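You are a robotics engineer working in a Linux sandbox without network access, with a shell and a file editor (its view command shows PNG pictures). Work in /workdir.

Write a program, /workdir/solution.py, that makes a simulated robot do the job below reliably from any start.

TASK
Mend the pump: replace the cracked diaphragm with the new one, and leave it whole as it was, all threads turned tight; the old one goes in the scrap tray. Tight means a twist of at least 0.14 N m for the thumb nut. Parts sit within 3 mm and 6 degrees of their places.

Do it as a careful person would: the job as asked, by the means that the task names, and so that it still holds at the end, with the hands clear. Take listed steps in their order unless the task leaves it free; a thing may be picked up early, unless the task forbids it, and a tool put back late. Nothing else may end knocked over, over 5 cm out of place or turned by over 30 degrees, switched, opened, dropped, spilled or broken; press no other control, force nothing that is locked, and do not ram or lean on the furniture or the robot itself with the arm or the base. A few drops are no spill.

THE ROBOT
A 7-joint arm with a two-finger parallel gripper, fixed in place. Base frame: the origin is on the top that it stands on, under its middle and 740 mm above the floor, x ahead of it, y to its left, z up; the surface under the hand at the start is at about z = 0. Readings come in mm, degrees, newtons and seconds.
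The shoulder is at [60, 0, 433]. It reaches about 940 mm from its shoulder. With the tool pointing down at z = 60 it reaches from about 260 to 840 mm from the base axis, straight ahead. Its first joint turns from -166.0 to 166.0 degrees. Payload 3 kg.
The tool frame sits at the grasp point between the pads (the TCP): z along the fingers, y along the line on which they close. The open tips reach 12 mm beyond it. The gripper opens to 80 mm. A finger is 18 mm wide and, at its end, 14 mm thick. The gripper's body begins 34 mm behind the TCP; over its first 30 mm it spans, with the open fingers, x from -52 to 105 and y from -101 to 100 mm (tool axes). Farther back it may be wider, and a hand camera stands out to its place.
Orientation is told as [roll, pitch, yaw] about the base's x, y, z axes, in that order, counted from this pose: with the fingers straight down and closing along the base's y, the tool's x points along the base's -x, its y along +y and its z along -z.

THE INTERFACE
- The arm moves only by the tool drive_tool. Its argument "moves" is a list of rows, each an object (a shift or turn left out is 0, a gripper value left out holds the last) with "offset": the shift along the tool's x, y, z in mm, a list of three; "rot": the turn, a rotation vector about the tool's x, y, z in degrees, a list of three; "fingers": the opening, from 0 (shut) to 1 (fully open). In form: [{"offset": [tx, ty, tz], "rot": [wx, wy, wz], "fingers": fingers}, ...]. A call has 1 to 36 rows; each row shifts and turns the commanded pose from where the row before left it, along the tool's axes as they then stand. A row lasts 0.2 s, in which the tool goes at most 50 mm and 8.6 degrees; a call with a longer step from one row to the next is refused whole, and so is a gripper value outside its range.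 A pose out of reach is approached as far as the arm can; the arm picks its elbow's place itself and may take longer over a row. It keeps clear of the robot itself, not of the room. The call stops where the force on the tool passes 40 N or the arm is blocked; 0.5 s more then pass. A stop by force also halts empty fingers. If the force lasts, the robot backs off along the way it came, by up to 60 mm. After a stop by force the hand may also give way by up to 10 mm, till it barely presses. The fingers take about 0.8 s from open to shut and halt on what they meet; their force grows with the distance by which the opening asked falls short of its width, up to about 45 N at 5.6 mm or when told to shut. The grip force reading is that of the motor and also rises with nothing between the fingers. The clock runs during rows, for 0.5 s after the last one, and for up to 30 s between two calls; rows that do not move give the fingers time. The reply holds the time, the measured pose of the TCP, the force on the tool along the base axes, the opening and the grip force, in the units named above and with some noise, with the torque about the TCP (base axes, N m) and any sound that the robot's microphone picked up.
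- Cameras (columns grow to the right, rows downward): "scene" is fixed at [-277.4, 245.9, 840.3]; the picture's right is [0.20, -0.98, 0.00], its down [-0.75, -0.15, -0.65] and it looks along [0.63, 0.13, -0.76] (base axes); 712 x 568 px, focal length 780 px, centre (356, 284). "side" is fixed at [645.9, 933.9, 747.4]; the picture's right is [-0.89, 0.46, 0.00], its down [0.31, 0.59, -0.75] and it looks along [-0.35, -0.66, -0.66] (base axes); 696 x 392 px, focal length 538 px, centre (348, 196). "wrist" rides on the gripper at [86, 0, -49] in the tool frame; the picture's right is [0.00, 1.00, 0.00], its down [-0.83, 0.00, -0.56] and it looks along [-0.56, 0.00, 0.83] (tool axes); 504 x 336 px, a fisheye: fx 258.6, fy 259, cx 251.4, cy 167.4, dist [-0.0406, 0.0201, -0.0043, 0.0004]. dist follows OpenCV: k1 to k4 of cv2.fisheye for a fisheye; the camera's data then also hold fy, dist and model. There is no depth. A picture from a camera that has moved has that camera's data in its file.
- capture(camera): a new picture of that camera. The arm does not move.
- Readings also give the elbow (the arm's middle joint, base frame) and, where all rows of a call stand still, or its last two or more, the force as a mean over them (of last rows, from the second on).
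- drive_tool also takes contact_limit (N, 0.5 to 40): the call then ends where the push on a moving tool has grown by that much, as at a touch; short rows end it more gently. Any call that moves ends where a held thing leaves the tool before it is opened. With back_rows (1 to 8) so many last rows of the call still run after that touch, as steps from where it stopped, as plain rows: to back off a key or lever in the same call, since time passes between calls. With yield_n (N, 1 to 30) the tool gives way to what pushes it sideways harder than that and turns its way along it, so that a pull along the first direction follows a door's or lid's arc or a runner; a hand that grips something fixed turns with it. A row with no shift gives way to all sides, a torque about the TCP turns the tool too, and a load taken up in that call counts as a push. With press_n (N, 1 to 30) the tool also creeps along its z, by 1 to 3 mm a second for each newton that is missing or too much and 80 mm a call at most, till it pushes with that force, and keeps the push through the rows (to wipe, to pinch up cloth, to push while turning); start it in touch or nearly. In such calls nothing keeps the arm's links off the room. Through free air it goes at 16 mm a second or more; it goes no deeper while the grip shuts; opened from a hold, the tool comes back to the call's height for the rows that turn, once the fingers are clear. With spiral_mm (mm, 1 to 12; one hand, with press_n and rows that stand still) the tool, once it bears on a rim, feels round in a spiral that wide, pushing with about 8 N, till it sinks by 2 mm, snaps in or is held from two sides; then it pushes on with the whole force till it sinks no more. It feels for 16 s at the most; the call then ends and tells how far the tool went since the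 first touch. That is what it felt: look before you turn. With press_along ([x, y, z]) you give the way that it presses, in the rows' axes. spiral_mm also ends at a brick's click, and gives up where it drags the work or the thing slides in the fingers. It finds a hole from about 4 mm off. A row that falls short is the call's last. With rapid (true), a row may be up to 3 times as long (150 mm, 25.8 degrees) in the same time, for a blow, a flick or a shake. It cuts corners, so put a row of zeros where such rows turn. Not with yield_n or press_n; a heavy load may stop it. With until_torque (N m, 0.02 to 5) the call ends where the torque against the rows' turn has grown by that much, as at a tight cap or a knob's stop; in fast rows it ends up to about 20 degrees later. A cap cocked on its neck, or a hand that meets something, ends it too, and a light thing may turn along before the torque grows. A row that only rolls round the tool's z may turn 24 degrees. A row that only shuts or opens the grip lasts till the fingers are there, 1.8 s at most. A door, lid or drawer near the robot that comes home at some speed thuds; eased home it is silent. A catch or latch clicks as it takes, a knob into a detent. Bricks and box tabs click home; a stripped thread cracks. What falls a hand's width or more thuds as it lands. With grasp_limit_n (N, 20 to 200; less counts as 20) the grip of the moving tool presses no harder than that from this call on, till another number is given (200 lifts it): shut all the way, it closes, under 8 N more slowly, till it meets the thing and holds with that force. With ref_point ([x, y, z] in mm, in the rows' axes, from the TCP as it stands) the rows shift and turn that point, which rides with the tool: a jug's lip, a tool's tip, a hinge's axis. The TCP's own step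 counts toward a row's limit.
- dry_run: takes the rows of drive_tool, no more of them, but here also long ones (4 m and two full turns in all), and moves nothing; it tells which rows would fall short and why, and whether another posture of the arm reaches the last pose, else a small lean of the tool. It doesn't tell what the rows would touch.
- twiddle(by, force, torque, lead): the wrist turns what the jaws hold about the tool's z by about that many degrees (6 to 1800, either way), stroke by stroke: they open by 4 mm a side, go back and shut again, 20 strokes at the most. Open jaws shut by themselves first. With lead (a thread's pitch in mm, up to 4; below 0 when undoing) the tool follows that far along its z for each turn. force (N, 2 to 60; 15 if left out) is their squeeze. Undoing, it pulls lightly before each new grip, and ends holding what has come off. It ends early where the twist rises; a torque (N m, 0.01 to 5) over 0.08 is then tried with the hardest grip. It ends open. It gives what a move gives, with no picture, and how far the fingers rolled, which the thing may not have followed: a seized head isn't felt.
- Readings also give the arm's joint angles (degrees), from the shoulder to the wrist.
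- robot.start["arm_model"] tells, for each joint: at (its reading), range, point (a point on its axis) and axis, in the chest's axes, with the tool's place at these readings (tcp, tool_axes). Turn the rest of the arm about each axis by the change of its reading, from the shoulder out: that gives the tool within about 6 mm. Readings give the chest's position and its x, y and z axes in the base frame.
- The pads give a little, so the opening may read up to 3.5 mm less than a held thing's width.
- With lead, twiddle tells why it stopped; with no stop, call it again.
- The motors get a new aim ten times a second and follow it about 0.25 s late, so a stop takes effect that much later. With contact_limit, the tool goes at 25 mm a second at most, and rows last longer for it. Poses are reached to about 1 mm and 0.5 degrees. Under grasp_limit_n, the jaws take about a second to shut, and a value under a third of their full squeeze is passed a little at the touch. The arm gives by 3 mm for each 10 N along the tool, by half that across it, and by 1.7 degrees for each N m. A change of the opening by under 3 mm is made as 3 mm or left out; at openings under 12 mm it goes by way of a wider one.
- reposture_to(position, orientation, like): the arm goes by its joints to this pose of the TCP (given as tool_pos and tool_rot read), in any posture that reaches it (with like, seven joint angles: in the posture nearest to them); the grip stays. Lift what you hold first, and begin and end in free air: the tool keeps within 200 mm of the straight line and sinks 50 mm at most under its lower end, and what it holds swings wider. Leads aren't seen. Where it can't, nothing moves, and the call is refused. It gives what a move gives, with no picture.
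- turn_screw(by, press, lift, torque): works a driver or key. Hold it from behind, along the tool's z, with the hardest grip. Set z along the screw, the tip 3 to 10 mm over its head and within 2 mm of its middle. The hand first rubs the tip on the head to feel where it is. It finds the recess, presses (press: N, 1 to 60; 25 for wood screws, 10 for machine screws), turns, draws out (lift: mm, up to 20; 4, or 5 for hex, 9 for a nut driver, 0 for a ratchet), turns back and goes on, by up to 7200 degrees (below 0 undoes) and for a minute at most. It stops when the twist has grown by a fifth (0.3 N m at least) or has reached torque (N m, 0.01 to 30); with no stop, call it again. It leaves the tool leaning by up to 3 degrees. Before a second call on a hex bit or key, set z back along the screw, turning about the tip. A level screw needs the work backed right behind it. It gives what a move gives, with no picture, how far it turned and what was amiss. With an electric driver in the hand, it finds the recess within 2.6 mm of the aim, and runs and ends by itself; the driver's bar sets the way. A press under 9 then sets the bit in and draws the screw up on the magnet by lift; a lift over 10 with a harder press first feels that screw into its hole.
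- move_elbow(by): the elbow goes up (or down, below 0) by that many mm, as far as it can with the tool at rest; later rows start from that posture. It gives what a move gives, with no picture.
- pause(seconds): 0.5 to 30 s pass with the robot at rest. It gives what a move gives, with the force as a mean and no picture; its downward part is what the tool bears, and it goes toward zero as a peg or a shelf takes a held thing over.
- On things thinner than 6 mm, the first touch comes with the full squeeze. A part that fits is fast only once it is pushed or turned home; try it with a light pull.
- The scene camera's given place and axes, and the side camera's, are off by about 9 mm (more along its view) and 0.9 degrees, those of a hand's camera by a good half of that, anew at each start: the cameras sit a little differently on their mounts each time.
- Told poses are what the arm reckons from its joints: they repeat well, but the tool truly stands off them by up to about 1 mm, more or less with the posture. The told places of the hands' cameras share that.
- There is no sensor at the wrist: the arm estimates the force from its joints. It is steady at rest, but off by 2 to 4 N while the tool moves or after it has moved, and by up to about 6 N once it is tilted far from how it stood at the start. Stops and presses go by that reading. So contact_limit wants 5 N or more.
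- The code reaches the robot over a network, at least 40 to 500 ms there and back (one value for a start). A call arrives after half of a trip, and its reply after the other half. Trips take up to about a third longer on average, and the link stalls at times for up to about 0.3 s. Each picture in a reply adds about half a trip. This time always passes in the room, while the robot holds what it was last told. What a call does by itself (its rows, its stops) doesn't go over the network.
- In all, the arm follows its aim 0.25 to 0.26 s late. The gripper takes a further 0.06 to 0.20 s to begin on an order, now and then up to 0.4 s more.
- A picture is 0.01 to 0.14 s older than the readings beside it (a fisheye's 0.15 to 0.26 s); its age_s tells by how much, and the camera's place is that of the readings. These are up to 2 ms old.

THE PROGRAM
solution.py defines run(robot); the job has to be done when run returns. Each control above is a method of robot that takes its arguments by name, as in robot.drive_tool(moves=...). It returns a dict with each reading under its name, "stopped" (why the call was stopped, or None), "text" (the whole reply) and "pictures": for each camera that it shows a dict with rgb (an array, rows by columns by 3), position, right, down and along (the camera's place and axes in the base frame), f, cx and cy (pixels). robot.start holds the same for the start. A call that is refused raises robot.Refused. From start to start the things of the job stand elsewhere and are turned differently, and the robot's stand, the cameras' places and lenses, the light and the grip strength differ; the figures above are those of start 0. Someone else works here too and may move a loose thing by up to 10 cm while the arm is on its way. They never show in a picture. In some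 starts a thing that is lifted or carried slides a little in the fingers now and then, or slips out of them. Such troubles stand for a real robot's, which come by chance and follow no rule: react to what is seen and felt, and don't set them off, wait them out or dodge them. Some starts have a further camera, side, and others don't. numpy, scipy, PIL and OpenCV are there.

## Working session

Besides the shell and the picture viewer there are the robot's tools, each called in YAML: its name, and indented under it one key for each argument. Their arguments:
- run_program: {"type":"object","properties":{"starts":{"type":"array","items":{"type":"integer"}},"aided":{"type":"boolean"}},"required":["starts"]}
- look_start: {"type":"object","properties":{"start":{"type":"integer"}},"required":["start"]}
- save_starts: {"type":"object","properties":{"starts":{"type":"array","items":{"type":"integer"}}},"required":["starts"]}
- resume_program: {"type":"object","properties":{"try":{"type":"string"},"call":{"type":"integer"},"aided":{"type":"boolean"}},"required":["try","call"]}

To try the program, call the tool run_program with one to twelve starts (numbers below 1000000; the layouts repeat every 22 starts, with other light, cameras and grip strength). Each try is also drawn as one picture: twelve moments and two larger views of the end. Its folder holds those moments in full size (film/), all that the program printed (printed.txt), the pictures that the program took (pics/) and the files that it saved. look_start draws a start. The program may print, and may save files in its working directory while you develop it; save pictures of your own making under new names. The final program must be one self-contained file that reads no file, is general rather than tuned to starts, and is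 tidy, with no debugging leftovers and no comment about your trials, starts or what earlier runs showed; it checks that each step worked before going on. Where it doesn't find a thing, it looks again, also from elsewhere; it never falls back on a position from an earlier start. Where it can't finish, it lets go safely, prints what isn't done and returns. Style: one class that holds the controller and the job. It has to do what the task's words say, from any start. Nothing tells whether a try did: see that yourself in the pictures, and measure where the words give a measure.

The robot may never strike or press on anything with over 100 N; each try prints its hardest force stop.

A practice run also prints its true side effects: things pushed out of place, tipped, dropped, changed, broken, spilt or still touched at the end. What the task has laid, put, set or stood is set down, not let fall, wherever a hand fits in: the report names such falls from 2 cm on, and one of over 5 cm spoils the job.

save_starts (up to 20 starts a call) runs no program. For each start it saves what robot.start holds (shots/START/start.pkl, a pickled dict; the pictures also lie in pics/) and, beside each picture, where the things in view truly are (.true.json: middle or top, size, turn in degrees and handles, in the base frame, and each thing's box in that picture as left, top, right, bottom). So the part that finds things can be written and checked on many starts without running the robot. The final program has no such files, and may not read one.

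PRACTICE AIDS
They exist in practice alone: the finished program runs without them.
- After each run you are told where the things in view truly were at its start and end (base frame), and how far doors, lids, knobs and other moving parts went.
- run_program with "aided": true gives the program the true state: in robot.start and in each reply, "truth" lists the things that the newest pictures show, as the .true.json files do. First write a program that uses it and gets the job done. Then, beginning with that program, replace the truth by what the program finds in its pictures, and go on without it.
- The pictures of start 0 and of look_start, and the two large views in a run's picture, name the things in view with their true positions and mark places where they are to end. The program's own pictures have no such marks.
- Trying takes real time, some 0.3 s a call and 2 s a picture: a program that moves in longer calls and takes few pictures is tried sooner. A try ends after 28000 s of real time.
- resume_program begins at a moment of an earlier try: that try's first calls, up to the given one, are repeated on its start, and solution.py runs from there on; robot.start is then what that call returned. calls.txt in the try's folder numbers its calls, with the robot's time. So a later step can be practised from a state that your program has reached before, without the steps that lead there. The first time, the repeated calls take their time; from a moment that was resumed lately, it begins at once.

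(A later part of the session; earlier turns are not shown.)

View /workdir/runs/061_start254/film.png

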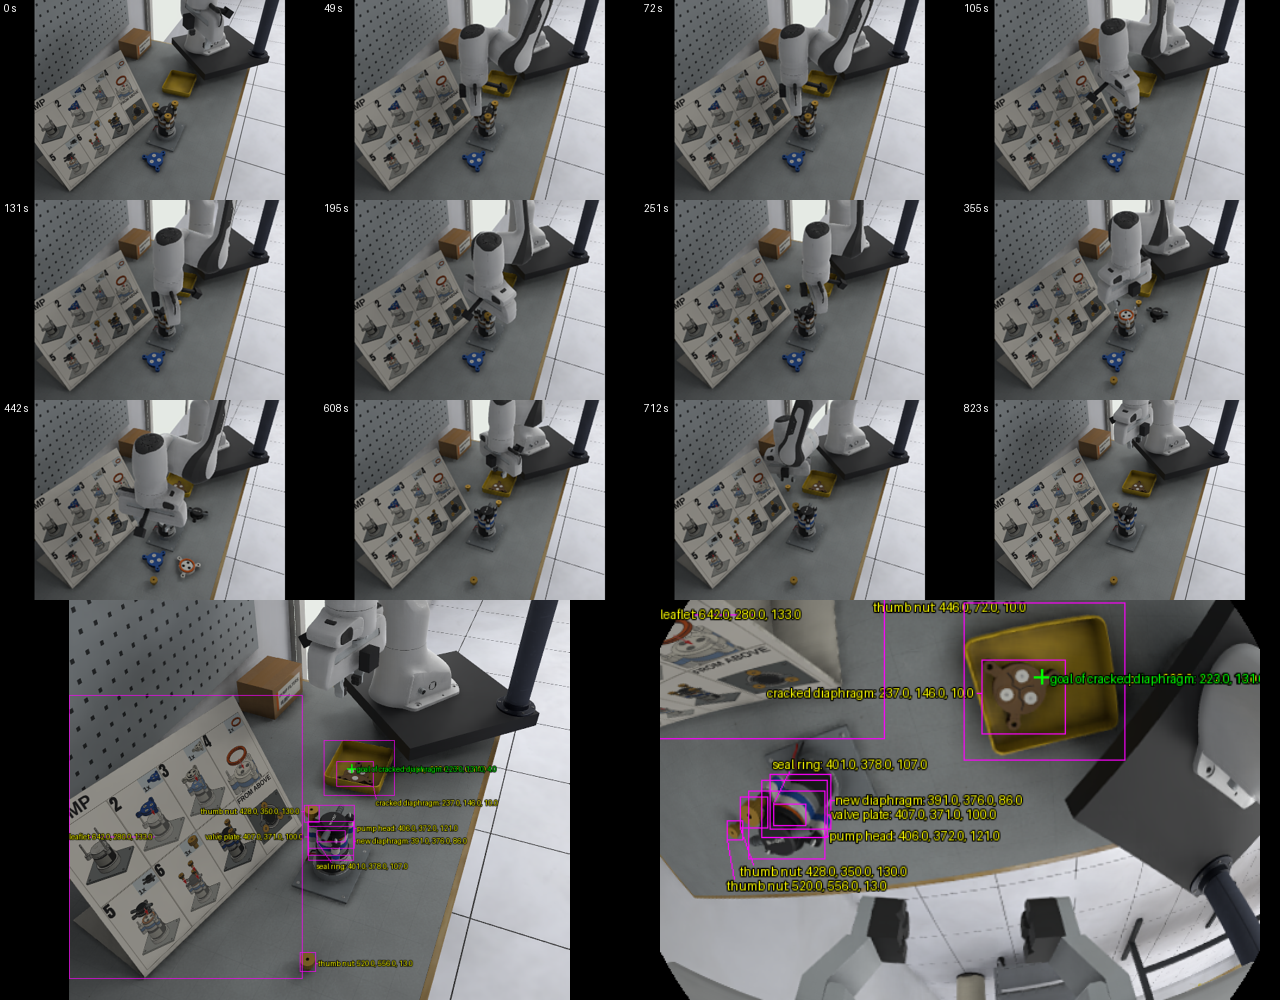

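View /workdir/runs/061_start262/film.png

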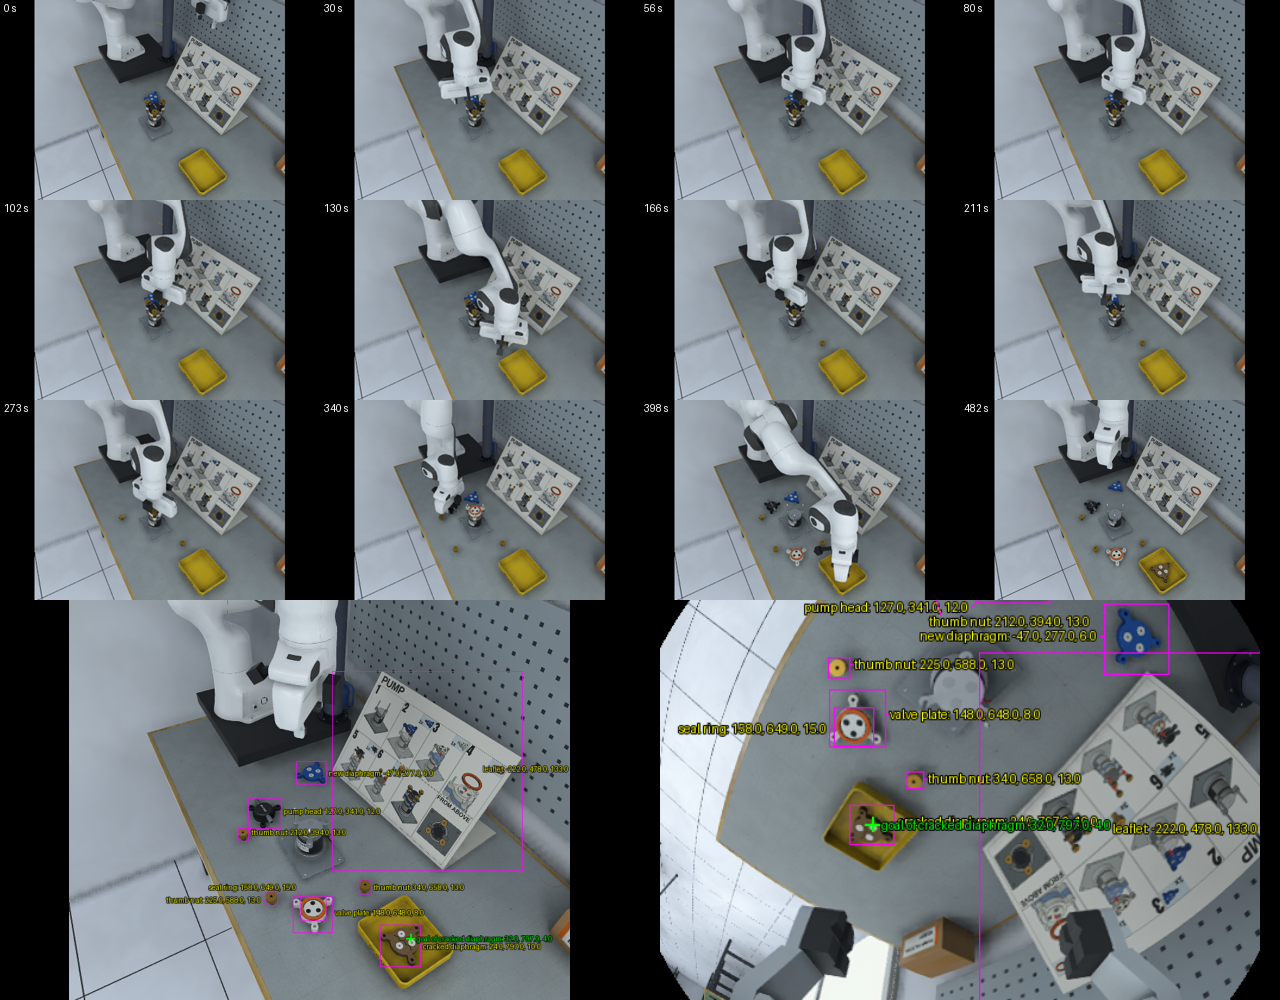

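View /workdir/runs/061_start263/film.png

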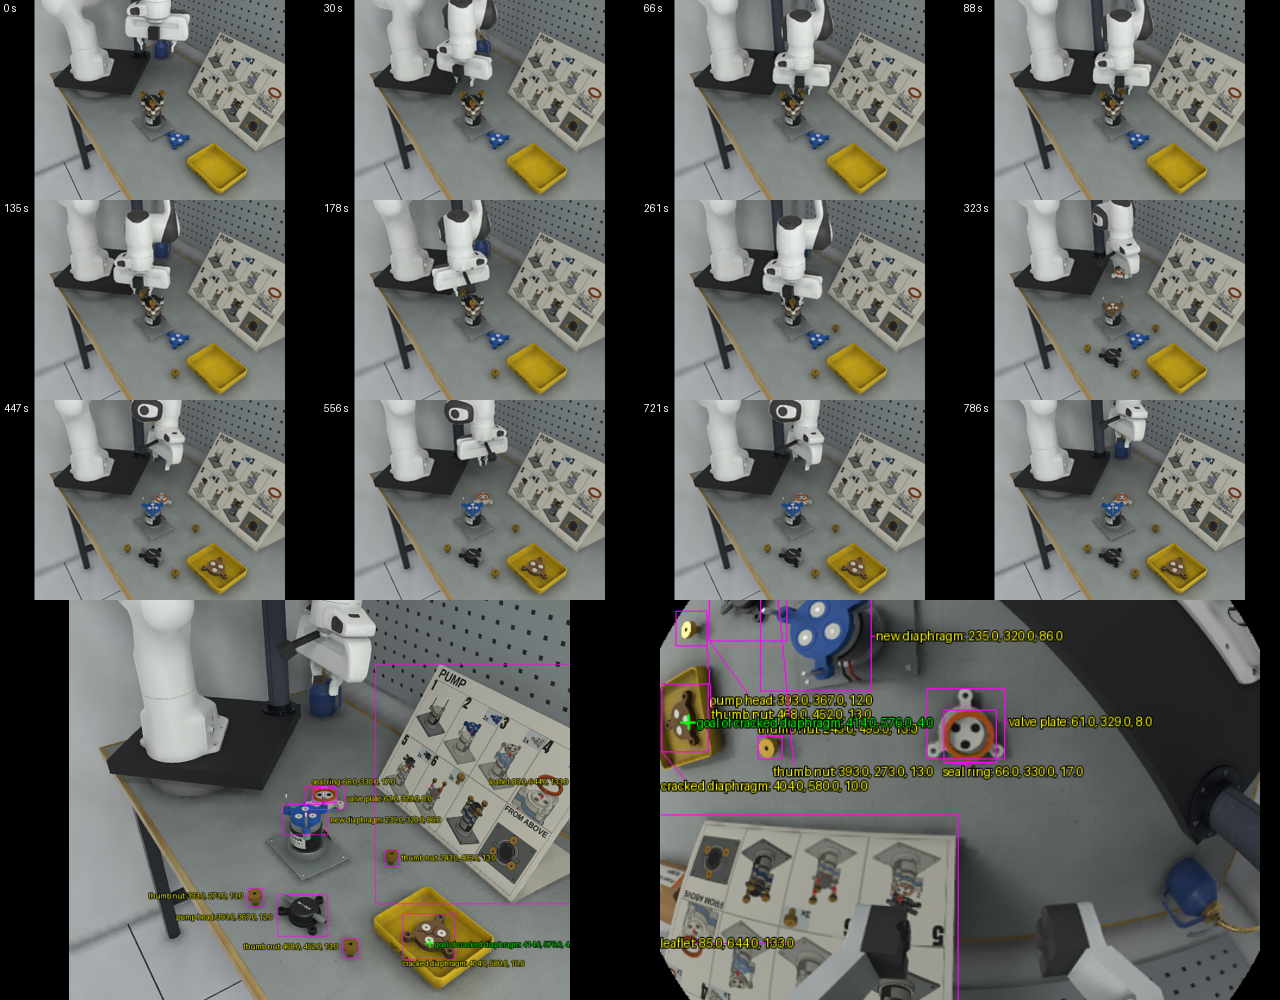

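```bash
cd /workdir; sed -n 400,1000p dev/job.py
```

```text
    def gaps(self, item, points):
        """How far points are from a thing, if its place is known."""
        if item.pose is None:
            return np.full(len(points), NO_LIMIT)
        return distances(item.body, apply(inverse(item.pose), points))

    def room(self, poses, body, but=None):
        """How near the hand's body and the forearm come to anything in these poses of the tool."""
        centre, placed = self.pump[:3, 3], self.scene(but, self.held)
        things, marks = joined(placed), np.concatenate([apply(pose, skeleton(other)) for other, pose in placed])
        points = skeleton(body)
        tips = points[:, 2] > -1
        least = np.inf
        for tool in poses:
            at, arm = apply(tool, points), forearm(tool)
            least = min(least, (at[:, 2] + 3 * tips).min(), distances(things, at[tips] + 3 * UP).min(),
                        distances(body, apply(inverse(tool), marks)).min(), self.gaps(self.leaflet, at).min() - 4,
                        min(distances(things, arm).min(), arm[:, 2].min()) - ARM_RADIUS,
                        (margin(self.walls, centre, at) + WALL_SLANT * at[:, 2]).min(),
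                        (margin(self.walls, centre, arm) + WALL_SLANT * arm[:, 2]).min() - ARM_RADIUS)
            if least < 0:
                break
        return least

    def room_to_lay(self, tool):
        """How near the hand comes to anything on its way down to a pose where it opens."""
        behind = apply(inverse(self.pump), forearm(tool))[:, 1].max()
        return min(REAR - behind, self.room(way_out(tool), hand(round(self.width + 10))))

    def nut_grips(self, nut):
        """Grips on a nut with their openings and costs; the best leave it least to turn before it stands."""
        axis, points = nut.pose[:3, 2], apply(nut.pose, skeleton(NUT))
        for turn, lean in itertools.product(range(0, 360, 15), (0, 12, -12, 24, -24, -29, 35, 45, 52)):
            tool = backed(hand_at(apply(nut.pose, NUT_HEAD * UP), bearing(axis) + turn, lean), nut.grip - NUT_HEAD)
            across = apply(inverse(tool), points)[:, 1]
            tool = tool @ frame((0, (across.max() + across.min()) / 2, 0))
            lowest = apply(tool, [(9, 0, 12), (-9, 0, 12)])[:, 2].min()
            x, y, z = axis @ tool[:3, :3]
            needed = math.degrees(math.atan2(x, -z))
            cost = 90 * abs(y) + 0.3 * abs(needed) + 0.3 * abs(lean) + max(0, needed - 50, -28 - needed)
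            yield shifted(tool, max(0, points[:, 2].min() + 1.5 - lowest) * UP), np.ptp(across) + 12, cost

    def ring_grips(self, ring):
        """Grips on the wall of the ring, which squashes if it is taken across."""
        for turn, side, higher in itertools.product(range(30, 390, 60), (-24, 24), (0, 0.6, 1.2)):
            place = apply(ring.pose, polar(side, turn + 90)) + (ring.grip + higher) * UP
            yield hand_at(place, yaw_of(ring.pose) + turn), ring.width + 14, 8 * higher

    def plate_grips(self, part):
        """Grips across the body of a flat part, between its lugs and off the head's ports."""
        face = face_up(part)
        height = part.grip if face is part.pose else max(part.grip, part.height)
        leans = (0,) if self.on_pump(part) else (0, 10, -10, 20, -20, 30)
        for turn, lean in itertools.product(range(30, 390, 60), leans):
            if part is not self.head or turn % 180 != 90:
                tool = face @ hand_at((height + 9 * abs(math.sin(math.radians(lean)))) * UP, turn, lean)
                seated = self.seating(part, inverse(tool) @ face)
                awkward = face is part.pose and abs(wrist_strain(seated)) > WRIST_SPAN
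                yield tool, part.width + 14, 0.7 * abs(lean) + 3 * (turn % 120 != 30) + 30 * awkward

    def lug_grips(self, part):
        """Grips on a lug of a part that lies upside down, with the camera away from its body."""
        for lug, lean in itertools.product(LUGS[:1] if part is self.head else LUGS, (-14, -7, 0)):
            depth = 10 if part is self.head else 10.5 - 9 * math.sin(math.radians(-lean))
            pivot = polar(STUD_CIRCLE, 180 - lug, part.height - depth + 4)
            yield backed(face_up(part) @ hand_at(pivot, -lug, lean), 8), 27, lean / 2 - 60

    def odd_grips(self, part):
        """Grips across any round piece of a part, for one that lies too awkwardly for the usual ones."""
        body, points = joined([(part.body, part.pose)]), apply(part.pose, skeleton(part.body))
        for k in np.flatnonzero(body.round & (body.size[:, 2] > 5)):
            radius, _, length = body.size[k]
            middle, jaws = apply(body.pose[k], length / 2 * UP), hand(round(2 * radius + 4))
            for turn, lean, depth in itertools.product(range(0, 360, 30), (0, 14, -14, 28, -28, 42), (6, 9, 12)):
                across = body.pose[k, :3, :3] @ polar(1, turn)
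                slope = math.degrees(math.asin(np.clip(across[2], -1, 1)))
                tool = hand_at(middle, bearing(across) - 90) @ frame(turn=(-slope, 0, 0))
                tool = backed(tool @ frame(turn=(0, lean, 0)), depth)
                if abs(slope) < 40 and distances(jaws, apply(inverse(tool), points)).min() > 1:
                    yield tool, 2 * radius + 12, abs(slope) + 0.5 * abs(lean) + depth - radius / 2

    def choose(self, part, grips):
        """Of grips with their openings and costs, the best that is clear of the part's neighbours and within reach."""
        ranked, best = [], None
        for tool, opening, cost in grips:
            strain, failures = abs(wrist_strain(tool)), sum(alike(tool, other) for other in part.shunned)
            if strain < WRIST_SPAN + 14:
                ranked.append((cost + strain / 40 + 45 * failures, tool, opening))
        for cost, tool, opening in sorted(ranked, key=lambda grip: grip[0]):
            if best is not None and cost - 10 >= best[0]:
                break
            approach = [backed(tool, by) for by in (0, 12, 26)] + way_out(backed(tool, 45))
            room = self.room(approach, hand(round(opening)), part)
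            cost -= min(room, 10)
            clear = room > 0.5 and self.room([tool], hand(round(opening - 7)), part) > -0.5
            if clear and (best is None or cost < best[0] - 0.5) and self.reachable(tool):
                best = cost, tool, opening
        return best and best[1:]

    def best_grip(self, part):
        """The tool's pose and opening for taking a part; None if there is no way."""
        if part.body is NUT:
            grips = self.nut_grips(part)
        elif part is self.ring:
            grips = self.ring_grips(part)
        else:
            grips = list(self.plate_grips(part))
            if part is not self.old and tilt_of(part.pose) > 150 and not self.on_pump(part):
                grips += self.lug_grips(part)
        return self.choose(part, grips) or self.choose(part, self.odd_grips(part))

    def seating(self, part, grip):
        """The tool's pose that seats a part so held: as it was, or where that is free as is easiest on the wrist."""
        turns = (0, 120, 240) if part is self.new or part is self.ring else (0,)
        return min((self.pump @ level((part.seat + part.sinks) * UP, turn) @ inverse(grip) for turn in turns),
                   key=lambda pose: abs(wrist_strain(pose)))

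    def free_spots(self, part):
        """Places of the bench where a part can be stood and taken up again, the near and open ones first."""
        centre = self.pump[:3, 3]
        spots = centre + np.array([polar(r, a) for r in range(130, 400, 12) for a in range(0, 360, 4)])
        rings = spots[:, None] + (part.elbow_room + 5) * np.array([polar(1, a) for a in range(0, 360, 15)])
        out, radius = np.linalg.norm(spots[:, :2] - SHOULDER[:2], axis=1), np.linalg.norm(spots - centre, axis=1)
        rim, wall = (cdist(spots, outline(limits, centre)).min(1) for limits in (self.ground, self.walls))
        tray = self.gaps(self.tray, spots + UP)
        others = [(item.pose[:3, 3], item.elbow_room)
                  for item in self.parts if item.pose is not None and item is not part]
        ahead = spots[:, 0] - SHOULDER[0]
        spare = np.min([radius - 165, 710 - out, ahead + 50, wall - 105, self.gaps(self.leaflet, spots) - 110,
                        2 * (tray - part.elbow_room - 25), 3 * margin(self.ground, centre, rings).min(1),
                        *(2 * (np.linalg.norm(spots[:, :2] - place[:2], axis=1) - part.elbow_room - room)
                          for place, room in others + self.taken_spots)], axis=0)
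        cost = radius - np.minimum(np.minimum(rim, tray + 70), 170) + 10 * np.maximum(-spare, 0)
        cost += 2 * np.maximum(part.rolls - rim, 0)
        return [spots[k] for k in np.argsort(cost) if spare[k] > -35 and out[k] > 310]

    def lowered(self, tool, top):
        """The tool's pose, at the height where the held part rests on a top."""
        return rested(self.held.body, tool @ self.grip, top) @ inverse(self.grip)

    def stances(self):
        """Leans of the tool for standing the held part on the bench: as upright as the bench allows, then less."""
        axis = self.grip[:3, 2] * (1 if self.held.body is NUT or self.grip[2, 2] < 0 else -1)
        about, points = unit(np.cross(axis, -UP)), skeleton(hand(round(self.width)))
        for lean in np.arange(min(angle_between(axis, -UP), 60), -3, -2):
            tool = self.lowered(hand_at((0, 0, 0), 0) @ frame(turn=lean * about), 0)
            if (apply(tool, points)[:, 2] + 3 * (points[:, 2] > -1)).min() > 2.5:
                break
        return [frame(turn=share * lean * about) for share in ((1, 0.8, 0.4, 0) if lean > 6 else (1,))]

    def stands_at(self, spot, stance):
        """Poses of the tool with room to stand the held part on a spot; for one that rolls, the low ones first."""
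        tools = [hand_at(spot, easy_yaw(spot) + strain) @ stance for strain in (0, -45, 45, -90, 90, -135, 135)]
        tools = [self.lowered(shifted(tool, (spot - (tool @ self.grip)[:3, 3]) * [1, 1, 0]), 0) for tool in tools]
        roomy = (tool for tool in tools if self.room_to_lay(tool) > 2)
        if not self.held.rolls:
            return roomy
        return sorted(roomy, key=lambda tool: self.floor(tool) + abs(wrist_strain(tool) - wrist_strain(self.aim)) / 3)

    def standing(self):
        """A free spot of the bench, and the pose of the tool that stands the held part on it."""
        spots = self.free_spots(self.held)[:160]
        for stance, spot in itertools.product(self.stances(), spots[:10] + spots[10::4]):
            for tool in self.stands_at(spot, stance):
                if self.reachable(tool):
                    return spot, tool
        raise RuntimeError(f'there is no room to put the {self.held.name} down')

    def swivel(self, tool):
        """From a pose at which a part, held by a lug, stands on edge: the poses that lay it over on its underside."""
        pivot, about = apply(inverse(self.grip), 8 * UP), tool[:3, 1]
        part, poses = tool @ self.grip, []
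        for tilt in np.arange(tilt_of(part) - 6, 10, -6):
            points = apply(part, skeleton(self.held.body))
            foot = points[points[:, 2].argmin()]
            part = rested(self.held.body, frame(foot, 6 * about) @ frame(-foot) @ part, 0)
            turned = frame(turn=np.interp(tilt, (10, 64), (-ON_EDGE, 0)) * about) @ tool
            poses.append(shifted(turned, apply(part, pivot) - apply(turned, 8 * UP) - 2.5 * UP))
        return poses, part

    def tipping(self):
        """A free spot of the bench and the pose of the tool that stands the held part on edge there."""
        for spot in self.free_spots(self.held)[:240:3]:
            for strain in (0, 30, -30, 60, -60, 90, -90, 120, -120):
                tool = hand_at(spot, easy_yaw(spot) + strain, ON_EDGE)
                tool = self.lowered(shifted(tool, -28 * unit(np.cross(tool[:3, 1], UP))), 0)
                poses = self.swivel(tool)[0]
                if (self.gaps(self.leaflet, forearm(tool)).min() > 160 and self.room_to_lay(tool) > 10
                        and self.room(poses[::2], hand(25)) > 2 and self.reachable(tool, *poses[::4])):
                    return spot, tool
        raise RuntimeError(f'there is no room to turn the {self.held.name} over')

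    def scrapping(self):
        """Poses of the tool that lay the held part in the tray, the plainest first."""
        options, points = [], apply(self.grip, skeleton(self.held.body))
        for x, y, lean, strain in itertools.product(range(-40, 41, 10), range(-20, 21, 10), (0, 12, -12, 24, -24, 32),
                                                    range(-135, 136, 15)):
            place = apply(self.tray.pose, (x, y, 0))
            tool = frame(place, polar(lean, azimuth(place) + 90)) @ hand_at((0, 0, 0), easy_yaw(place) + strain)
            inside = np.abs(apply(inverse(self.tray.pose) @ tool, points)[:, :2]).max(0)
            tool = shifted(tool, (TRAY_FLOOR - apply(tool, points)[:, 2].min()) * UP)
            stretch = math.hypot(*wrist_offset(tool))
            if inside[0] < 68 and inside[1] < 58 and stretch < 708:
                cost = abs(lean) + math.hypot(x, y) / 5 + abs(strain) / 30 + max(0, 330 - stretch) / 3
                options.append((cost, tool))
        return [tool for _, tool in sorted(options, key=lambda option: option[0])]

    # ------------------------------------------------------------ handling

    def pick(self, part, far_views):
        """Takes a located part and lifts it clear; tells whether it is in the hand."""
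        grip = self.best_grip(part)
        if grip is None:
            self.unwind()
            grip = self.best_grip(part)
        if grip is None:
            raise RuntimeError(f'the {part.name} lies where the hand cannot take it')
        tool, opening = grip
        part.astray = True
        part.shunned.append(tool)
        self.fingers(opening)
        if not self.travel(backed(tool, 45)):
            return False
        view, around = self.look(), self.scene(part)
        found = fit([*far_views, view], part.body, part.pose, around, LOOSE)
        if (fit([view], part.body, found.pose, around, (0.5,) * 6, (2,)).score < LIKELY
                or angle_between(found.pose[:3, 2], part.pose[:3, 2]) > 15):
            return False
        mend = correction(part, part.pose, found.pose)
        tool, part.pose = mend @ tool, mend @ part.pose
        self.move(backed(tool, 28), step=15)
        self.feel(tool, 10, step=5)
        if math.dist(self.tool[:3, 3], tool[:3, 3]) < 3:
            self.fingers(0)
            if max(part.width / 7 + 1, opening - 25) < self.width < opening - 4:
                self.held, self.grip = part, inverse(self.tool) @ part.pose
                return self.lift_off()
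            self.fingers(opening)
        self.move(backed(self.aim, 45), step=10)
        return False

    def lift_off(self):
        """Draws the held part back until it is clear of the studs or of what it lay among."""
< truncated lines 244-276 >
...  part.pose, part.astray = level((*part.pose[:2, 3], top), yaw_of(part.pose)), tilt_of(part.pose) > 8
        return True

    def turn_over(self, tool):
        """Stands the held part on edge and lays it over, so that its lug swivels between the fingers."""
        if not self.travel(shifted(tool, 14 * UP)):
            return
        self.feel(shifted(tool, -12 * UP), 6, step=3)
        if self.dropped():
            return
        part, (poses, laid) = self.held, self.swivel(tool)
        poses = [shifted(pose, (self.tool[2, 3] - tool[2, 3]) * UP) for pose in poses]
        self.drive([{'fingers': 0}], trust=0.0, grasp_limit_n=20)
        self.drive(self.rows_to(poses, 4, 4), trust=0.0, contact_limit=30)
        self.let_go()
        self.drive([{}], grasp_limit_n=200)
        part.pose = level(laid[:3, 3] * [1, 1, 0], yaw_of(laid))

    def looks_free(self, spot, radius):
        """Tells whether the bench round a spot shows nothing dark or coloured."""
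        disc = spot + np.array([polar(r * radius, a) for r in (0.2, 0.45, 0.7, 0.9) for a in range(0, 360, 15)])
        colour, shown = bench_colours(self.look(), disc, self.scene())
        return np.sum(shown & ((colour[:, 0] < -0.3) | (np.abs(colour[:, 1:]).max(1) > 0.2))) < 3

    def park(self):
        """Stands the held part on a spot of the bench that is seen to be free; one held by a lug is turned over."""
        reserved = len(self.taken_spots)
        while self.held is not None:
            self.measure_grip()
            part = self.held
            by_lug = self.width < part.width - 30 and tilt_of(self.grip) < 20 and self.grip[0, 3] < -35
            spot, tool = self.tipping() if by_lug else self.standing()
            over = hand_at(spot, yaw_of(tool))
            height = max(self.floor(over), 75) if part.rolls else max(self.ceiling(over), 150)
            if self.travel(raised(over, height)) and self.looks_free(spot, part.elbow_room):
                if by_lug:
                    self.turn_over(tool)
                else:
                    self.set_down(tool, 0)
            self.taken_spots.append((spot, 25.0))
        del self.taken_spots[reserved:]

    def scrap(self):
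        """Lays the held part in the tray."""
        self.locate(self.tray)
        if self.held is None:
            return
        self.measure_grip()
        roomy = (tool for tool in self.scrapping() if self.room_to_lay(tool) > 2)
        tool = next((tool for tool in itertools.islice(roomy, 500) if self.reachable(tool)), None)
        if tool is None:
            raise RuntimeError('the hand does not reach into the scrap tray')
        self.set_down(tool, TRAY_FLOOR)

    def slide_down(self, tool, clear):
        """Lowers the held part over the studs to a pose of the tool; if it sticks on the way, draws it back up."""
        for above in (clear + 2, clear - 3):
            self.move(shifted(tool, above * UP), step=4, trust=0.7)
        if self.dropped():
            return
        if self.feel(shifted(tool, (clear - 14) * UP), 8, step=1.5):
            self.feel(shifted(tool, -5 * UP), 12)
        if self.dropped():
            return
        if self.tool[2, 3] < tool[2, 3] + 2.2:
            part = self.held
            self.let_go()
            part.astray = False
        else:
            self.feel(shifted(self.aim, (tool[2, 3] + clear + 4 - self.aim[2, 3]) * UP), 25)
            self.dropped()

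    def thread_on(self):
        """Puts the held part over the studs and down on its seat; a poor grip is first mended on the bench."""
        part = self.held
        clear, seen = STUD_TIP + 7 - part.seat, self.measure_grip()
        tool = self.seating(part, self.grip)
        if seen and self.width > part.width - 15 and tilt_of(tool) > 176 and abs(wrist_strain(tool)) < WRIST_SPAN + 14:
            if not self.travel(shifted(tool, (clear + 10) * UP)):
                return
            opened = hand(round(self.width + 10))
            for x, y, turn in PLATE_NUDGES:
                if not self.measure_grip() or self.room([self.seating(part, self.grip)], opened) < 0.3:
                    break
                nudge = self.pump @ level((x, y, 0), turn) @ inverse(self.pump)
                self.slide_down(nudge @ self.seating(part, self.grip), clear)
                if self.held is None:
                    return
        self.park()

    def bring(self, part, put, there):
        """Takes a part and puts it somewhere, over again until it is seen to be there."""
        for _ in range(TRIES):
            if self.held is None:
                views = self.locate(part)
                if there(part):
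                    return
                if not self.pick(part, views):
                    continue
            put()
        raise RuntimeError(f'the {part.name} would not go to its place')

    def parked(self, part):
        return part.pose[2, 3] < 30 and math.dist(part.pose[:2, 3], self.pump[:2, 3]) > 100

    def in_tray(self, part):
        """Tells whether a part lies in the tray; one that fell in is laid in again if the hand can take it."""
        if self.on_pump(part):
            return False
        self.locate(self.tray)
        x, y, z = apply(inverse(self.tray.pose) @ part.pose, part.height / 2 * UP)
        return abs(x) < 55 and abs(y) < 45 and z < 16 and not (part.fell and self.best_grip(part))

    def close_views(self, z):
        """Two views of the pump's top from close by."""
        place = self.pump[:3, 3]
        self.travel(hand_at(place + z * UP, easy_yaw(place) - 60))
        first = self.look()
        self.drive(roll(-120) + [{}])
        return [first, self.look()]

    def at_home(self, part, home, views):
        """Tells whether views show a part at a pose."""
        found = fit(views, part.body, part.pose, self.scene(part), LOOSE)
        off = inverse(home) @ found.pose
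        good = (found.score > LIKELY and np.linalg.norm(off[:3, 3]) < 2.5 and tilt_of(off) < 6
                and abs(wrap(yaw_of(off), part.repeat)) < 4)
        part.pose = home if good else found.pose
        return good

    def seated(self, part):
        """Tells whether a part is seen to sit in its place in the pump."""
        return self.on_pump(part) and self.at_home(part, shifted(self.pump, part.seat * UP), self.close_views(165))

    # ------------------------------------------------------------ the nuts

    def on_thread(self, lug, z):
        """The pose of a nut on a stud."""
        return self.pump @ frame(polar(STUD_CIRCLE, lug, z))

    def over_stud(self, lug, strain, z=TURNING_HEIGHT):
        """The tool's pose on a stud's axis, with the last joint so far from the middle of its range."""
        stud = apply(self.pump, polar(STUD_CIRCLE, lug, z))
        return hand_at(stud, easy_yaw(stud) + strain)

    def straddle(self, pose):
        """Lowers the open fingers round a nut on its stud."""
        self.fingers(34)
        for _ in range(3):
            if self.travel(shifted(pose, 16 * UP)):
                self.feel(pose, 10)
                if math.dist(self.tool[:3, 3], pose[:3, 3]) < 3.5:
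                    return
            self.unwind()
        raise RuntimeError('the fingers do not get round a thumb nut')

    def regrip(self, start):
        """Opens and rolls the fingers back to a stroke's beginning."""
        self.drive([{'fingers': 34 / 80}] + roll(wrist_strain(self.aim) - wrist_strain(start)))
        self.move(start)

    def strokes(self, lug, way, count):
        """Turns a nut on (way 1) or off (way -1) stroke by stroke, and ends open at a stroke's beginning."""
        start = self.over_stud(lug, way * STROKE / 2)
        stroke = [{'fingers': 0}] + roll(way * STROKE, PITCH) + [{}, {'fingers': 34 / 80}] + roll(-way * STROKE)
        for _ in range(count):
            if not self.drive(self.rows_to([start]) + stroke):
                self.straddle(start)
        self.move(start)

    def pull_test(self):
        """Pulls lightly at the held nut; tells whether the thread holds the hand back."""
        self.drive([{'offset': [0, 0, -2]}], trust=0.0)
        before = self.tool[2, 3]
        self.drive([{'offset': [0, 0, -1.5]}] * 2 + [{}], trust=0.0)
        return self.tool[2, 3] - before < 1.7

    def release_nut(self, lug, way):
        """Eases the pull on a nut, opens, and goes back to a stroke's beginning."""
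        self.drive([{'offset': [0, 0, 2]}] * 2, trust=0.0)
        self.regrip(self.over_stud(lug, way * STROKE / 2))

    def hold_nut(self, nut):
        """Notes that the fingers hold a nut that stood loose on its stud."""
        self.held, self.grip = nut, frame((TURNING_HEIGHT - NUT_START) * UP, (0, 180, 0))

    def unscrew(self, nut, lug):
        """Turns a nut off its stud and stands it on the bench."""
        self.straddle(self.over_stud(lug, -STROKE / 2))
        self.strokes(lug, -1, STROKES)
        for _ in range(TRIES):
            self.drive([{'fingers': 0}] + roll(-STROKE, PITCH), trust=0.0)
            if not self.pull_test():
                break
            self.release_nut(lug, -1)
        else:
            raise RuntimeError('a thumb nut does not come off')
        self.hold_nut(nut)
        self.lift_off()
        self.bring(nut, self.park, self.parked)

    def catch(self, lug):
        """Gives the held nut its first turn on a stud; tells whether the thread has caught it."""
        self.drive([{'offset': [0, 0, 0.7]}] + roll(STROKE, PITCH), trust=0.0)
        if self.dropped():
            return False
        if self.pull_test():
            self.held.pose, self.held = self.on_thread(lug, NUT_START), None
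            self.release_nut(lug, 1)
            return True
        self.feel(shifted(self.aim, 8 * UP), 15)
        self.dropped()
        return False

    def start_nut(self, lug):
        """Sets the held nut on its stud and starts it; a poor grip is first mended on the bench."""
        start = self.over_stud(lug, STROKE / 2, STUD_TIP + 16 + self.held.grip)
        for x, y in NUT_NUDGES:
            if tilt_of(start @ self.grip) > 10:
                break
            if not self.travel(start):
                return False
            if not self.measure_grip() or tilt_of(start @ self.grip) > 6 or math.hypot(*self.grip[:2, 3]) > 2.8:
                break
            stud = apply(self.pump, polar(STUD_CIRCLE, lug, NUT_START) + (x, y, 0))
            tool = shifted(start, stud - (start @ self.grip)[:3, 3])
            if tool[2, 3] < TURNING_HEIGHT - 1.5:
                break
            for above in (12, 6):
                self.move(shifted(tool, above * UP), step=4, trust=0.7)
            if not self.dropped():
                self.feel(shifted(tool, -5 * UP), 6, step=1)
            if self.held is not None and not self.dropped() and self.catch(lug):
                return True
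            if self.held is None:
                return False
        self.park()
        return False

    def on_stud(self, nut, lug):
        place = apply(inverse(self.pump) @ nut.pose, (0, 0, 0))
        return tilt_of(nut.pose) < 12 and math.dist(place[:2], polar(STUD_CIRCLE, lug)[:2]) < 5 and 112 < place[2] < 129

    def screw_on(self, nut, lug):
        """Fetches a nut and runs it down its stud."""
        for _ in range(TRIES):
            views = self.locate(nut) if self.held is None else None
            if self.held is None and self.on_stud(nut, lug):
                self.straddle(self.over_stud(lug, STROKE / 2))
                self.fingers(0)
                self.hold_nut(nut)
                caught = self.catch(lug)
            else:
                caught = (self.held is not None or self.pick(nut, views)) and self.start_nut(lug)
            if caught:
                self.strokes(lug, 1, STROKES)
                nut.pose = self.on_thread(lug, NUT_SEAT)
                return
        raise RuntimeError('a thumb nut does not catch on its stud')

    def stands_firm(self, lug):
        """Turns a nut on by a stroke of small steps; tells whether it stood a tight nut's twist and the full grip.

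        The fingers then skid round it, and their opening wavers as the knurls pass.
        """
        self.straddle(self.over_stud(lug, STROKE / 2))
        self.fingers(0)
        twists, widths = [], [self.width]
        for _ in range(round(STROKE / 12)):
            self.drive([{'rot': [0, 0, 12]}], trust=0.0)
            twists.append(self.reply['wrist_torque'][2])
            widths.append(self.width)
        self.fingers(34)
        gripped = abs(np.median(widths) - self.nuts[0].width) < 3
        return gripped and np.sum(np.abs(np.diff(widths)) > 0.05) >= KNURLS and np.ptp(twists) > TIGHT

    def tighten(self):
        """Goes round the nuts until all stand firm in the same round; tells for each whether it did."""
        for turn in range(6):
            firm = [self.stands_firm(lug) for lug in LUGS]
            if all(firm) and turn > 0:
                break
        return firm

    # ------------------------------------------------------------ the steps in their order

    def take_apart(self):
        """Stands the nuts, the head and the valve plate with its ring on the bench; the nuts leave the others room."""
        for part in (self.head, self.valve):
            self.taken_spots += [(spot, part.elbow_room) for spot in self.free_spots(part)[:1]]
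        for nut, lug in zip(self.nuts, LUGS):
            self.unscrew(nut, lug)
        self.taken_spots.clear()
        for part in (self.head, self.valve):
            self.bring(part, self.park, self.parked)

    def scrap_old(self):
        self.bring(self.old, self.scrap, self.in_tray)

    def build_up(self):
        """Seats the parts from the bottom up; the ring rides on the valve plate and is fetched only if it came off."""
        for part in (self.new, self.valve, self.ring, self.head):
            if part is self.ring:
                self.valve.body, part.pose = BARE_VALVE, shifted(self.pump, part.seat * UP)
            self.bring(part, self.thread_on, self.seated)

    def fasten(self):
        """Runs all nuts down, then tightens them; one that is not felt tight and seen low is fitted anew."""
        loose = list(zip(self.nuts, LUGS))
        for again in range(3):
            for nut, lug in loose:
                if again:
                    self.unscrew(nut, lug)
                self.screw_on(nut, lug)
            tight, views = self.tighten(), self.close_views(CRUISE)
            loose = [(nut, lug) for nut, lug, firm in zip(self.nuts, LUGS, tight)
                     if not (firm and self.at_home(nut, self.on_thread(lug, NUT_SEAT), views))]
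            if not loose:
                return
        raise RuntimeError('a thumb nut does not come tight')

    def withdraw(self):
        """Puts down whatever is held, at worst right under the hand, and takes the hand clear."""
        if self.held is not None:
            with contextlib.suppress(*self.troubles):
                self.park()
```

```bash
cd /workdir; cat dev/dbg.py; cat dev/sh.py; cat /tmp/ed.py
```

```text
import pickle, traceback, time, sys
CLUMSY = 0.0
class Dbg(PumpRepair):
    def __init__(self, robot):
        self.logf = open('log.txt', 'w'); self.shots = []; self.depth = 0; self.drops = 0; self.rng = np.random.default_rng(sum(int(np.asarray(p['rgb'], float).sum()) for p in robot.start['pictures'].values()))
        super().__init__(robot)
    def log(self, *a):
        print(f"{self.reply['time']:.0f}", ' ' * self.depth + ' '.join(str(x) for x in a), file=self.logf, flush=True)
    def reachable(self, pose, *further):
        ok = super().reachable(pose, *further)
        if not ok:
            self.nos = getattr(self, 'nos', 0) + 1
            if self.nos % 40 == 20: self.log('NO', self.nos, _d(pose), self.robot.dry_run(moves=self.rows_to([*self.way_to(pose), *further], 150, 40))['text'][:200])
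        return ok
    def short_rows(self, way):
        r = super().short_rows(way)
        if r and sys._getframe(1).f_code.co_name == 'ways_to': self.log('LOWFAIL', r, _d(way[0]), _d(way[-1]))
        return r
    def catch_up(self, view, but):
        before = [t.pose for t in self.things]; super().catch_up(view, but)
        for t, b in zip(self.things, before):
            if t.pose is not b: self.log('MOVED', t.name, _d(b), _d(t.pose))
    def read(self, reply):
        super().read(reply)
        for l in reply['text'].split('\n'):
            if re.search('lean[te]|thud|heard|crack', l): self.log('LEANT', reply['tool_pos'], l[:160])
    lastw = None
    def fingers(self, opening):
        super().fingers(opening)
        if opening == 0: self.lastw = self.width
    def look(self):
        c = self.robot.capture(camera='wrist'); p = c['pictures']['wrist']
        view = make_view(p); view.pose = view.pose @ self.mount; view.hand = [(hand(self.width, camera=False), self.tool)]
        q = {k: v for k, v in p.items() if k != 'rgb'}; q['png'] = cv2.imencode('.png', np.asarray(p['rgb']))[1]
        self.shots.append(dict(tag=f"{self.reply['time']:.0f}s", pic=q, tool=self.tool, w=self.width, mount=self.mount, pump=self.pump, truth=c.get('truth'),
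                               poses=[i.pose for i in self.things], held=self.held and [i is self.held for i in self.things].index(True), names=[i.name for i in self.things], bare=self.valve.body is BARE_VALVE, grip=self.grip, limits=self.ground is not None and (self.ground, self.walls)))
        view.n = len(self.shots) - 1
        return view
    def stands_firm(self, lug):
        def yaw():
            T = [t for t in self.robot.capture(camera='wrist').get('truth') or [] if 'nut' in t['name']]
            t = min(T, key=lambda t: math.dist(t['centre'][:2], self.on_thread(lug, 0)[:2, 3]), default=None)
            return t and (round(t['yaw']), t['centre'][2])
        a = yaw(); self.felt = [], []; r = super().stands_firm(lug)
        self.log('FIRM', r, a, yaw(), lug, *self.felt); return r
    def drive(self, rows, trust=0.5, **o):
        if CLUMSY and self.held is not None and not o and len(rows) > 4 and not any('fingers' in x for x in rows) and abs(rows[0].get('rot', [0, 0, 0])[2]) < 10 and self.rng.random() < CLUMSY and self.drops < 5:
            k = self.rng.integers(0, min(len(rows), 30) - 1); rows = [dict(x) for x in rows[:k + 3]] + [{}] * 2; rows[k]['fingers'] = (self.width + 8) / 80
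            super().drive(rows, trust); super().drive([{'fingers': 0}]); self.log('CLUMSY', self.held.name, self.reply['tool_pos']); self.drops += 1
            return False
        ok = super().drive(rows, trust, **o); r = self.reply
        if rows == [{'rot': [0, 0, 12]}]: self.felt[0].append(r['wrist_torque'][2]); self.felt[1].append(self.width)
        why = (r['stopped'] or 'SHORT').replace('the force on the tool', 'F').replace('stopped in ', '')
        if not ok: self.log('!', r['tool_pos'], round(r['tool_rot'][2]), 'w', r['gripper_width'], 'q', round(r['joint angles'][2]), round(r['joint angles'][6]), why[:20] if 'changed' in why or 'torque' in why else why[:60])
        for k in r:
            if 'sound' in k or 'hear' in k or 'micro' in k: self.log('SOUND', r[k])
        return ok
def _d(x):
    if isinstance(x, np.ndarray) and x.shape == (4, 4): return f"({x[0,3]:.1f},{x[1,3]:.1f},{x[2,3]:.1f} y{yaw_of(x):.1f} t{min(tilt_of(x),180-tilt_of(x)) if tilt_of(x)>150 else tilt_of(x):.1f}{'v' if tilt_of(x)>150 else ''})"
    if isinstance(x, np.ndarray): return str(x.round().astype(int).tolist())
    if hasattr(x, 'name'): return x.name.split()[0]
    if hasattr(x, 'score'): return f"{x.score:.2f}{_d(x.pose)}"
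    if isinstance(x, tuple): return ' '.join(map(_d, x))
    if isinstance(x, float): return f'{x:.0f}'
    if isinstance(x, list) and x and hasattr(x[0], 'colour'): return ''.join(map(_d, x))
    if hasattr(x, 'colour'): return f"#{getattr(x,'n','')}"
    return '' if x is None or callable(x) or isinstance(x, list) else str(x)
def _wrap(name, top):
    f = getattr(PumpRepair, name)
    def g(self, *a, **k):
        if top: self.log(name, *map(_d, a)); self.depth += 1
        try: r = f(self, *a, **k)
        finally: self.depth -= top
        more = ''
        if name == 'measure_grip': more = f"#{len(self.shots)-1} {_d(self.grip)} w{self.width}"
        if name == 'pull_test': more = f"F {self.reply['ft_force'][2]} z {self.tool[2,3]}"
        if name == 'survey': more = f"{_d(self.pump)} mount {self.mount[:3,3].round(1)}"
        if name == 'tighten': more = str(r)
        if name == 'pick' and not r: more = f'w{self.lastw}'
        if name == 'dropped' and not r: return r
        if name == 'locate': more = _d(a[0].pose)
        if name == 'at_home': more = _d(self.lastfit)
        if not top or more or r is False: self.log(name + '=', *([] if top else map(_d, a)), _d(r), more)
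        return r
    setattr(Dbg, name, g)
for _n in 'turn_over survey unscrew bring pick park scrap thread_on screw_on start_nut tighten unwind unhook set_down withdraw'.split(): _wrap(_n, 1)
for _n in 'locate recognise measure_grip best_grip at_home pull_test dropped'.split(): _wrap(_n, 0)
_fit = fit
def fit(*a, **k):
    Dbg.lastfit = _fit(*a, **k); return Dbg.lastfit
def run(robot):
    job = Dbg(robot)
    try: job.work()
    except Exception: traceback.print_exc(file=job.logf); print(traceback.format_exc()[-300:])
    finally: job.logf.flush(); pickle.dump(job.shots, open('shots.pkl', 'wb'))
"""offline access to dbg shots: view(run,i), job(run,i)"""
import sys,pickle,cv2,numpy as np
sys.path.insert(0,'/workdir'); sys.path.insert(0,'/workdir/dev')
import solution as S
from solution import *
from mont import mont
from tools import load
np.set_printoptions(precision=2,suppress=True,linewidth=160)
_c={}
def shots(run):
    if run not in _c: _c[run]=pickle.load(open(f'/workdir/runs/{run}/shots.pkl','rb'))
    return _c[run]
def view(run,i):
    s=shots(run)[i]; p=dict(s['pic']); p['rgb']=cv2.imdecode(p['png'],1); v=make_view(p); v.rgb=p['rgb']
    v.pose=v.pose@s['mount']; v.hand=[(hand(s['w'],False),s['tool'])]; v.s=s; return v
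class R:
    Refused=KeyError
    def dry_run(s,moves): return dict(text='ok')
def job(run,i):
    s=shots(run)[i]; r=R(); r.start=load(0)[0]; j=S.PumpRepair(r); j.pump=s['pump']; j.mount=s['mount']; j.tool=j.aim=s['tool']; j.width=s['w']
    for t,p in zip(j.things if 'names' in s else [t for t in j.things if t is not j.ring],s['poses']): t.pose=p
    if s.get('bare'): j.valve.body=BARE_VALVE
    j.held=None if s['held'] is None else j.things[s['held']]; j.grip=s['grip']; j.look=lambda:view(run,i)
    j.ground,j.walls=s.get('limits') or (np.full(360,400.),np.full(360,1e3)); return j
def desc(p): return None if p is None else f"{p[:3,3].round(1)} yaw {yaw_of(p):.1f} tilt {tilt_of(p):.1f}"
def show(v,body,pose,around=(),sc=4,margin=12):
    im=cv2.resize((255*(v.rgb/255.)**.7).astype(np.uint8),None,fx=sc,fy=sc,interpolation=cv2.INTER_CUBIC)
    e=visible_edges(v,body,pose,around); f=lambda u:(int(round((u[0]+.5)*sc-.5)),int(round((u[1]+.5)*sc-.5)))
    if not len(e.pixel): return im[:10,:10]
    t,c=trace(v,e,3)
    for u,w,k in zip(e.pixel,t,c):
        if k>.3: cv2.circle(im,f(w),1,(255,0,0),-1)
        cv2.circle(im,f(u),1,(0,255,0) if k>.3 else (0,200,255),-1)
    a=np.maximum(e.pixel.min(0)-margin,0).astype(int)*sc; b=(e.pixel.max(0)+margin).astype(int)*sc
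    return im[a[1]:b[1],a[0]:b[0]].copy()
if __name__=='__main__':
    run=sys.argv[1]; sc=float(sys.argv[3]); crop=eval(sys.argv[5]) if len(sys.argv)>5 else None; ims=[]
    for i in eval(sys.argv[2]):
        v=view(run,i); im=v.rgb if not crop else v.rgb[crop[1]:crop[3],crop[0]:crop[2]]
        im=cv2.resize(im,None,fx=sc,fy=sc,interpolation=cv2.INTER_CUBIC); cv2.putText(im,f"{i} {v.s['tag']}",(5,20),0,0.6,(255,255,0),2); ims.append(im)
    mont(ims,int(sys.argv[4]),'/workdir/v/m.png')
def sub(f,a,b):
    f='/workdir/dev/'+f; s=open(f).read(); assert s.count(a)==1,(f,a[:60],s.count(a)); open(f,'w').write(s.replace(a,b))
def between(f,a,b,new):
    f='/workdir/dev/'+f; s=open(f).read(); assert s.count(a)==1,(f,a,s.count(a)); i=s.index(a); k=s.index(b,i) if b else len(s); open(f,'w').write(s[:i]+new+s[k:])
```

```bash
cd /workdir; sed -n 640,678p dev/job.py; sed -n 1000,1050p dev/job.py; echo ------; cat dev/motion.py
```

```text
    def lift_off(self):
        """Draws the held part back until it is clear of the studs or of what it lay among."""
        bottom = (self.aim @ self.grip)[2, 3]
        way = 35.0 if tilt_of(self.aim) < 172 else max(12.0, STUD_TIP + 6 - bottom if bottom > 60 else 0)
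        free = self.feel(backed(self.aim, way), 25, step=5)
        if self.dropped():
            return False
        if free:
            self.held.shunned.clear()
        else:
            self.let_go()
        return free

    def let_go(self):
        """Opens the fingers and leaves the held part where it is."""
        part = self.held
        part.pose, part.astray, part.fell, self.held = self.tool @ self.grip, True, False, None
        self.fingers(self.width + 10)
        self.move(shifted(self.aim, 16 * UP), step=8)
        self.rise()

    def set_down(self, tool, top):
        """Lowers the held part onto a top at a pose of the tool and lets go; tells whether it did."""
        if not (self.reachable(tool) and self.travel(raised(tool, tool[2, 3] + 32))):
            return False
        self.measure_grip()
        tool = self.lowered(tool, top)
        self.move(shifted(tool, 14 * UP), step=10)
        if not self.dropped():
            self.feel(shifted(tool, -6 * UP), 6, step=3)
        if self.held is None or self.dropped() or self.tool[2, 3] > tool[2, 3] + 9:
            return False
        part = self.held
        self.let_go()
        part.pose, part.astray = level((*part.pose[:2, 3], top), yaw_of(part.pose)), tilt_of(part.pose) > 8
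        return True

    def turn_over(self, tool):
                self.park()
        if self.held is not None:
            self.feel(self.lowered(self.aim, -3), 6)
            self.let_go()
        self.fingers(max(self.width, 40))
        self.rise()
        self.move(shifted(self.aim, max(0.0, 280 - self.aim[2, 3]) * UP))

    def work(self):
        """Does the steps in their order and tells how it went."""
        steps = [('find the pump', self.survey), ('take the pump apart', self.take_apart),
                 ('lay the cracked diaphragm in the scrap tray', self.scrap_old),
                 ('fit the new diaphragm, the valve plate and the head', self.build_up),
                 ('turn the thumb nuts tight', self.fasten)]
        try:
            while steps:
                steps[0][1]()
                steps.pop(0)
            print('The pump is mended.')
        except self.troubles as trouble:
            print(f'Stopped: {trouble}. Not done: ' + '; '.join(name for name, _ in steps) + '.')
        self.withdraw()
------
# ---------------------------------------------------------------- ways for the hand

SHOULDER = np.array([60.0, 0.0, 433.0])
MAST = np.array([-163.0, 178.0, 0.0])    # the foot of the mast on the robot's own stand
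LEFTMOST = 100.0                         # the azimuth up to which the arm is well clear of it
CRUISE, LOFTY = 190.0, 380.0             # heights of the TCP for crossing the bench and for looking over it
WRIST_MIDDLE, WRIST_SPAN = -45.0, 136.0  # the middle of the last joint's range, and how far it goes either way
ARM_RADIUS = 66.0


def azimuth(place):
    return bearing(place[:2] - SHOULDER[:2])


def easy_yaw(place):
    """The tool's yaw that puts the last joint in the middle of its range."""
    return azimuth(place) - WRIST_MIDDLE


def wrist_strain(pose):
    """How far from the middle of its range a pose puts the last joint."""
    return wrap(yaw_of(pose) - easy_yaw(pose[:3, 3]))


def wrist_offset(pose):
    """How far out from the shoulder the wrist is, and how far above it."""
    wrist = apply(pose, (0, 0, -210)) - SHOULDER
    return math.hypot(*wrist[:2]) - 88, wrist[2]


def forearm(pose):
    """The middles of balls that about cover the wrist and the forearm, which bulges to its left."""
    hub, axis = apply(pose, (0, 0, -210)), pose[:3, 2]
    span, out = math.dist(hub, SHOULDER), unit(hub - SHOULDER)
    along = min(326.0, (326 ** 2 - 430 ** 2 + span ** 2) / (2 * span))
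    back = unit(SHOULDER + along * out + (80 + math.sqrt(326 ** 2 - along ** 2)) * unit(UP - out[2] * out) - hub)
    left = unit(np.cross(axis, back))
    wrist = hub + 88 * np.cross(left, axis)
    return np.array([hub - 25 * axis, wrist, wrist + 70 * left, wrist + 100 * back + 55 * left,
                     wrist + 200 * back + 20 * left])


def raised(pose, z):
    """The pose at another height, drawn away from the base as far as the folded elbow needs."""
    pose = shifted(pose, (z - pose[2, 3]) * UP)
    out, up = wrist_offset(pose)
    return shifted(pose, polar(max(0.0, math.sqrt(max(0.0, 205 ** 2 - up ** 2)) - out), azimuth(pose[:3, 3])))


def way_down(pose, top, step=40):
    """Poses from a height down to a pose."""
    return [raised(pose, z) for z in np.arange(top, max(60, pose[2, 3] + 4), -step)] + [pose]


def way_out(pose):
    """Poses from a low one up to where all of the hand has passed the pump's top."""
    return [raised(pose, pose[2, 3] + rise) for rise in range(0, 151, 21)]


def round_the_mast(place):
    """Poses that lead from a place beside the mast close round its back, then up over the shoulder to its front."""
    for angle in np.arange(bearing(place - MAST) % 360, 400, 15):
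        radius = np.interp(angle, (150, 180, 220, 320), (182, 170, 170, 220))
        place = MAST + polar(radius, angle, np.interp(angle, (190, 280), (420, 880)))
        yield hand_at(place, 180 if angle < 250 else azimuth(place) + 20)


def backed(tool, by):
    """The tool's pose, drawn back along its fingers."""
    return tool @ frame(-by * UP)


def steps_along(poses, strain, step, swing=8.4):
    """Poses that lead in short steps through given ones, turning the way that keeps the last joint in its range."""
    steps = [poses[0]]
    strains = [strain + wrap(wrist_strain(poses[0]) - strain)] + [wrist_strain(pose) for pose in poses[1:]]
    for start, goal, turn in zip(poses, poses[1:], np.diff(strains)):
        turn += wrap(azimuth(goal[:3, 3]) - azimuth(start[:3, 3]))
        rest, way = turn_between(frame(turn=turn * UP) @ start, goal), goal[:3, 3] - start[:3, 3]
        count = max(1, math.ceil(max(np.linalg.norm(way) / step, (abs(turn) + np.linalg.norm(rest)) / swing)))
        for share in np.arange(1, count + 1) / count:
            steps.append(frame(turn=share * turn * UP) @ start @ frame(turn=share * rest))
            steps[-1][:3, 3] = start[:3, 3] + share * way
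    return steps


def rows_along(steps):
    """A row for each step from one pose to the next."""
    return [{'offset': (inverse(last) @ pose)[:3, 3].tolist(), 'rot': turn_between(last, pose).tolist()}
            for last, pose in zip(steps, steps[1:])]


def roll(by, lead=0.0):
    """Rows that roll the tool round its z, following a thread's lead."""
    count = max(1, math.ceil(abs(by) / 24))
    return [{'rot': [0, 0, by / count], 'offset': [0, 0, lead * by / count / 360]}] * count
```

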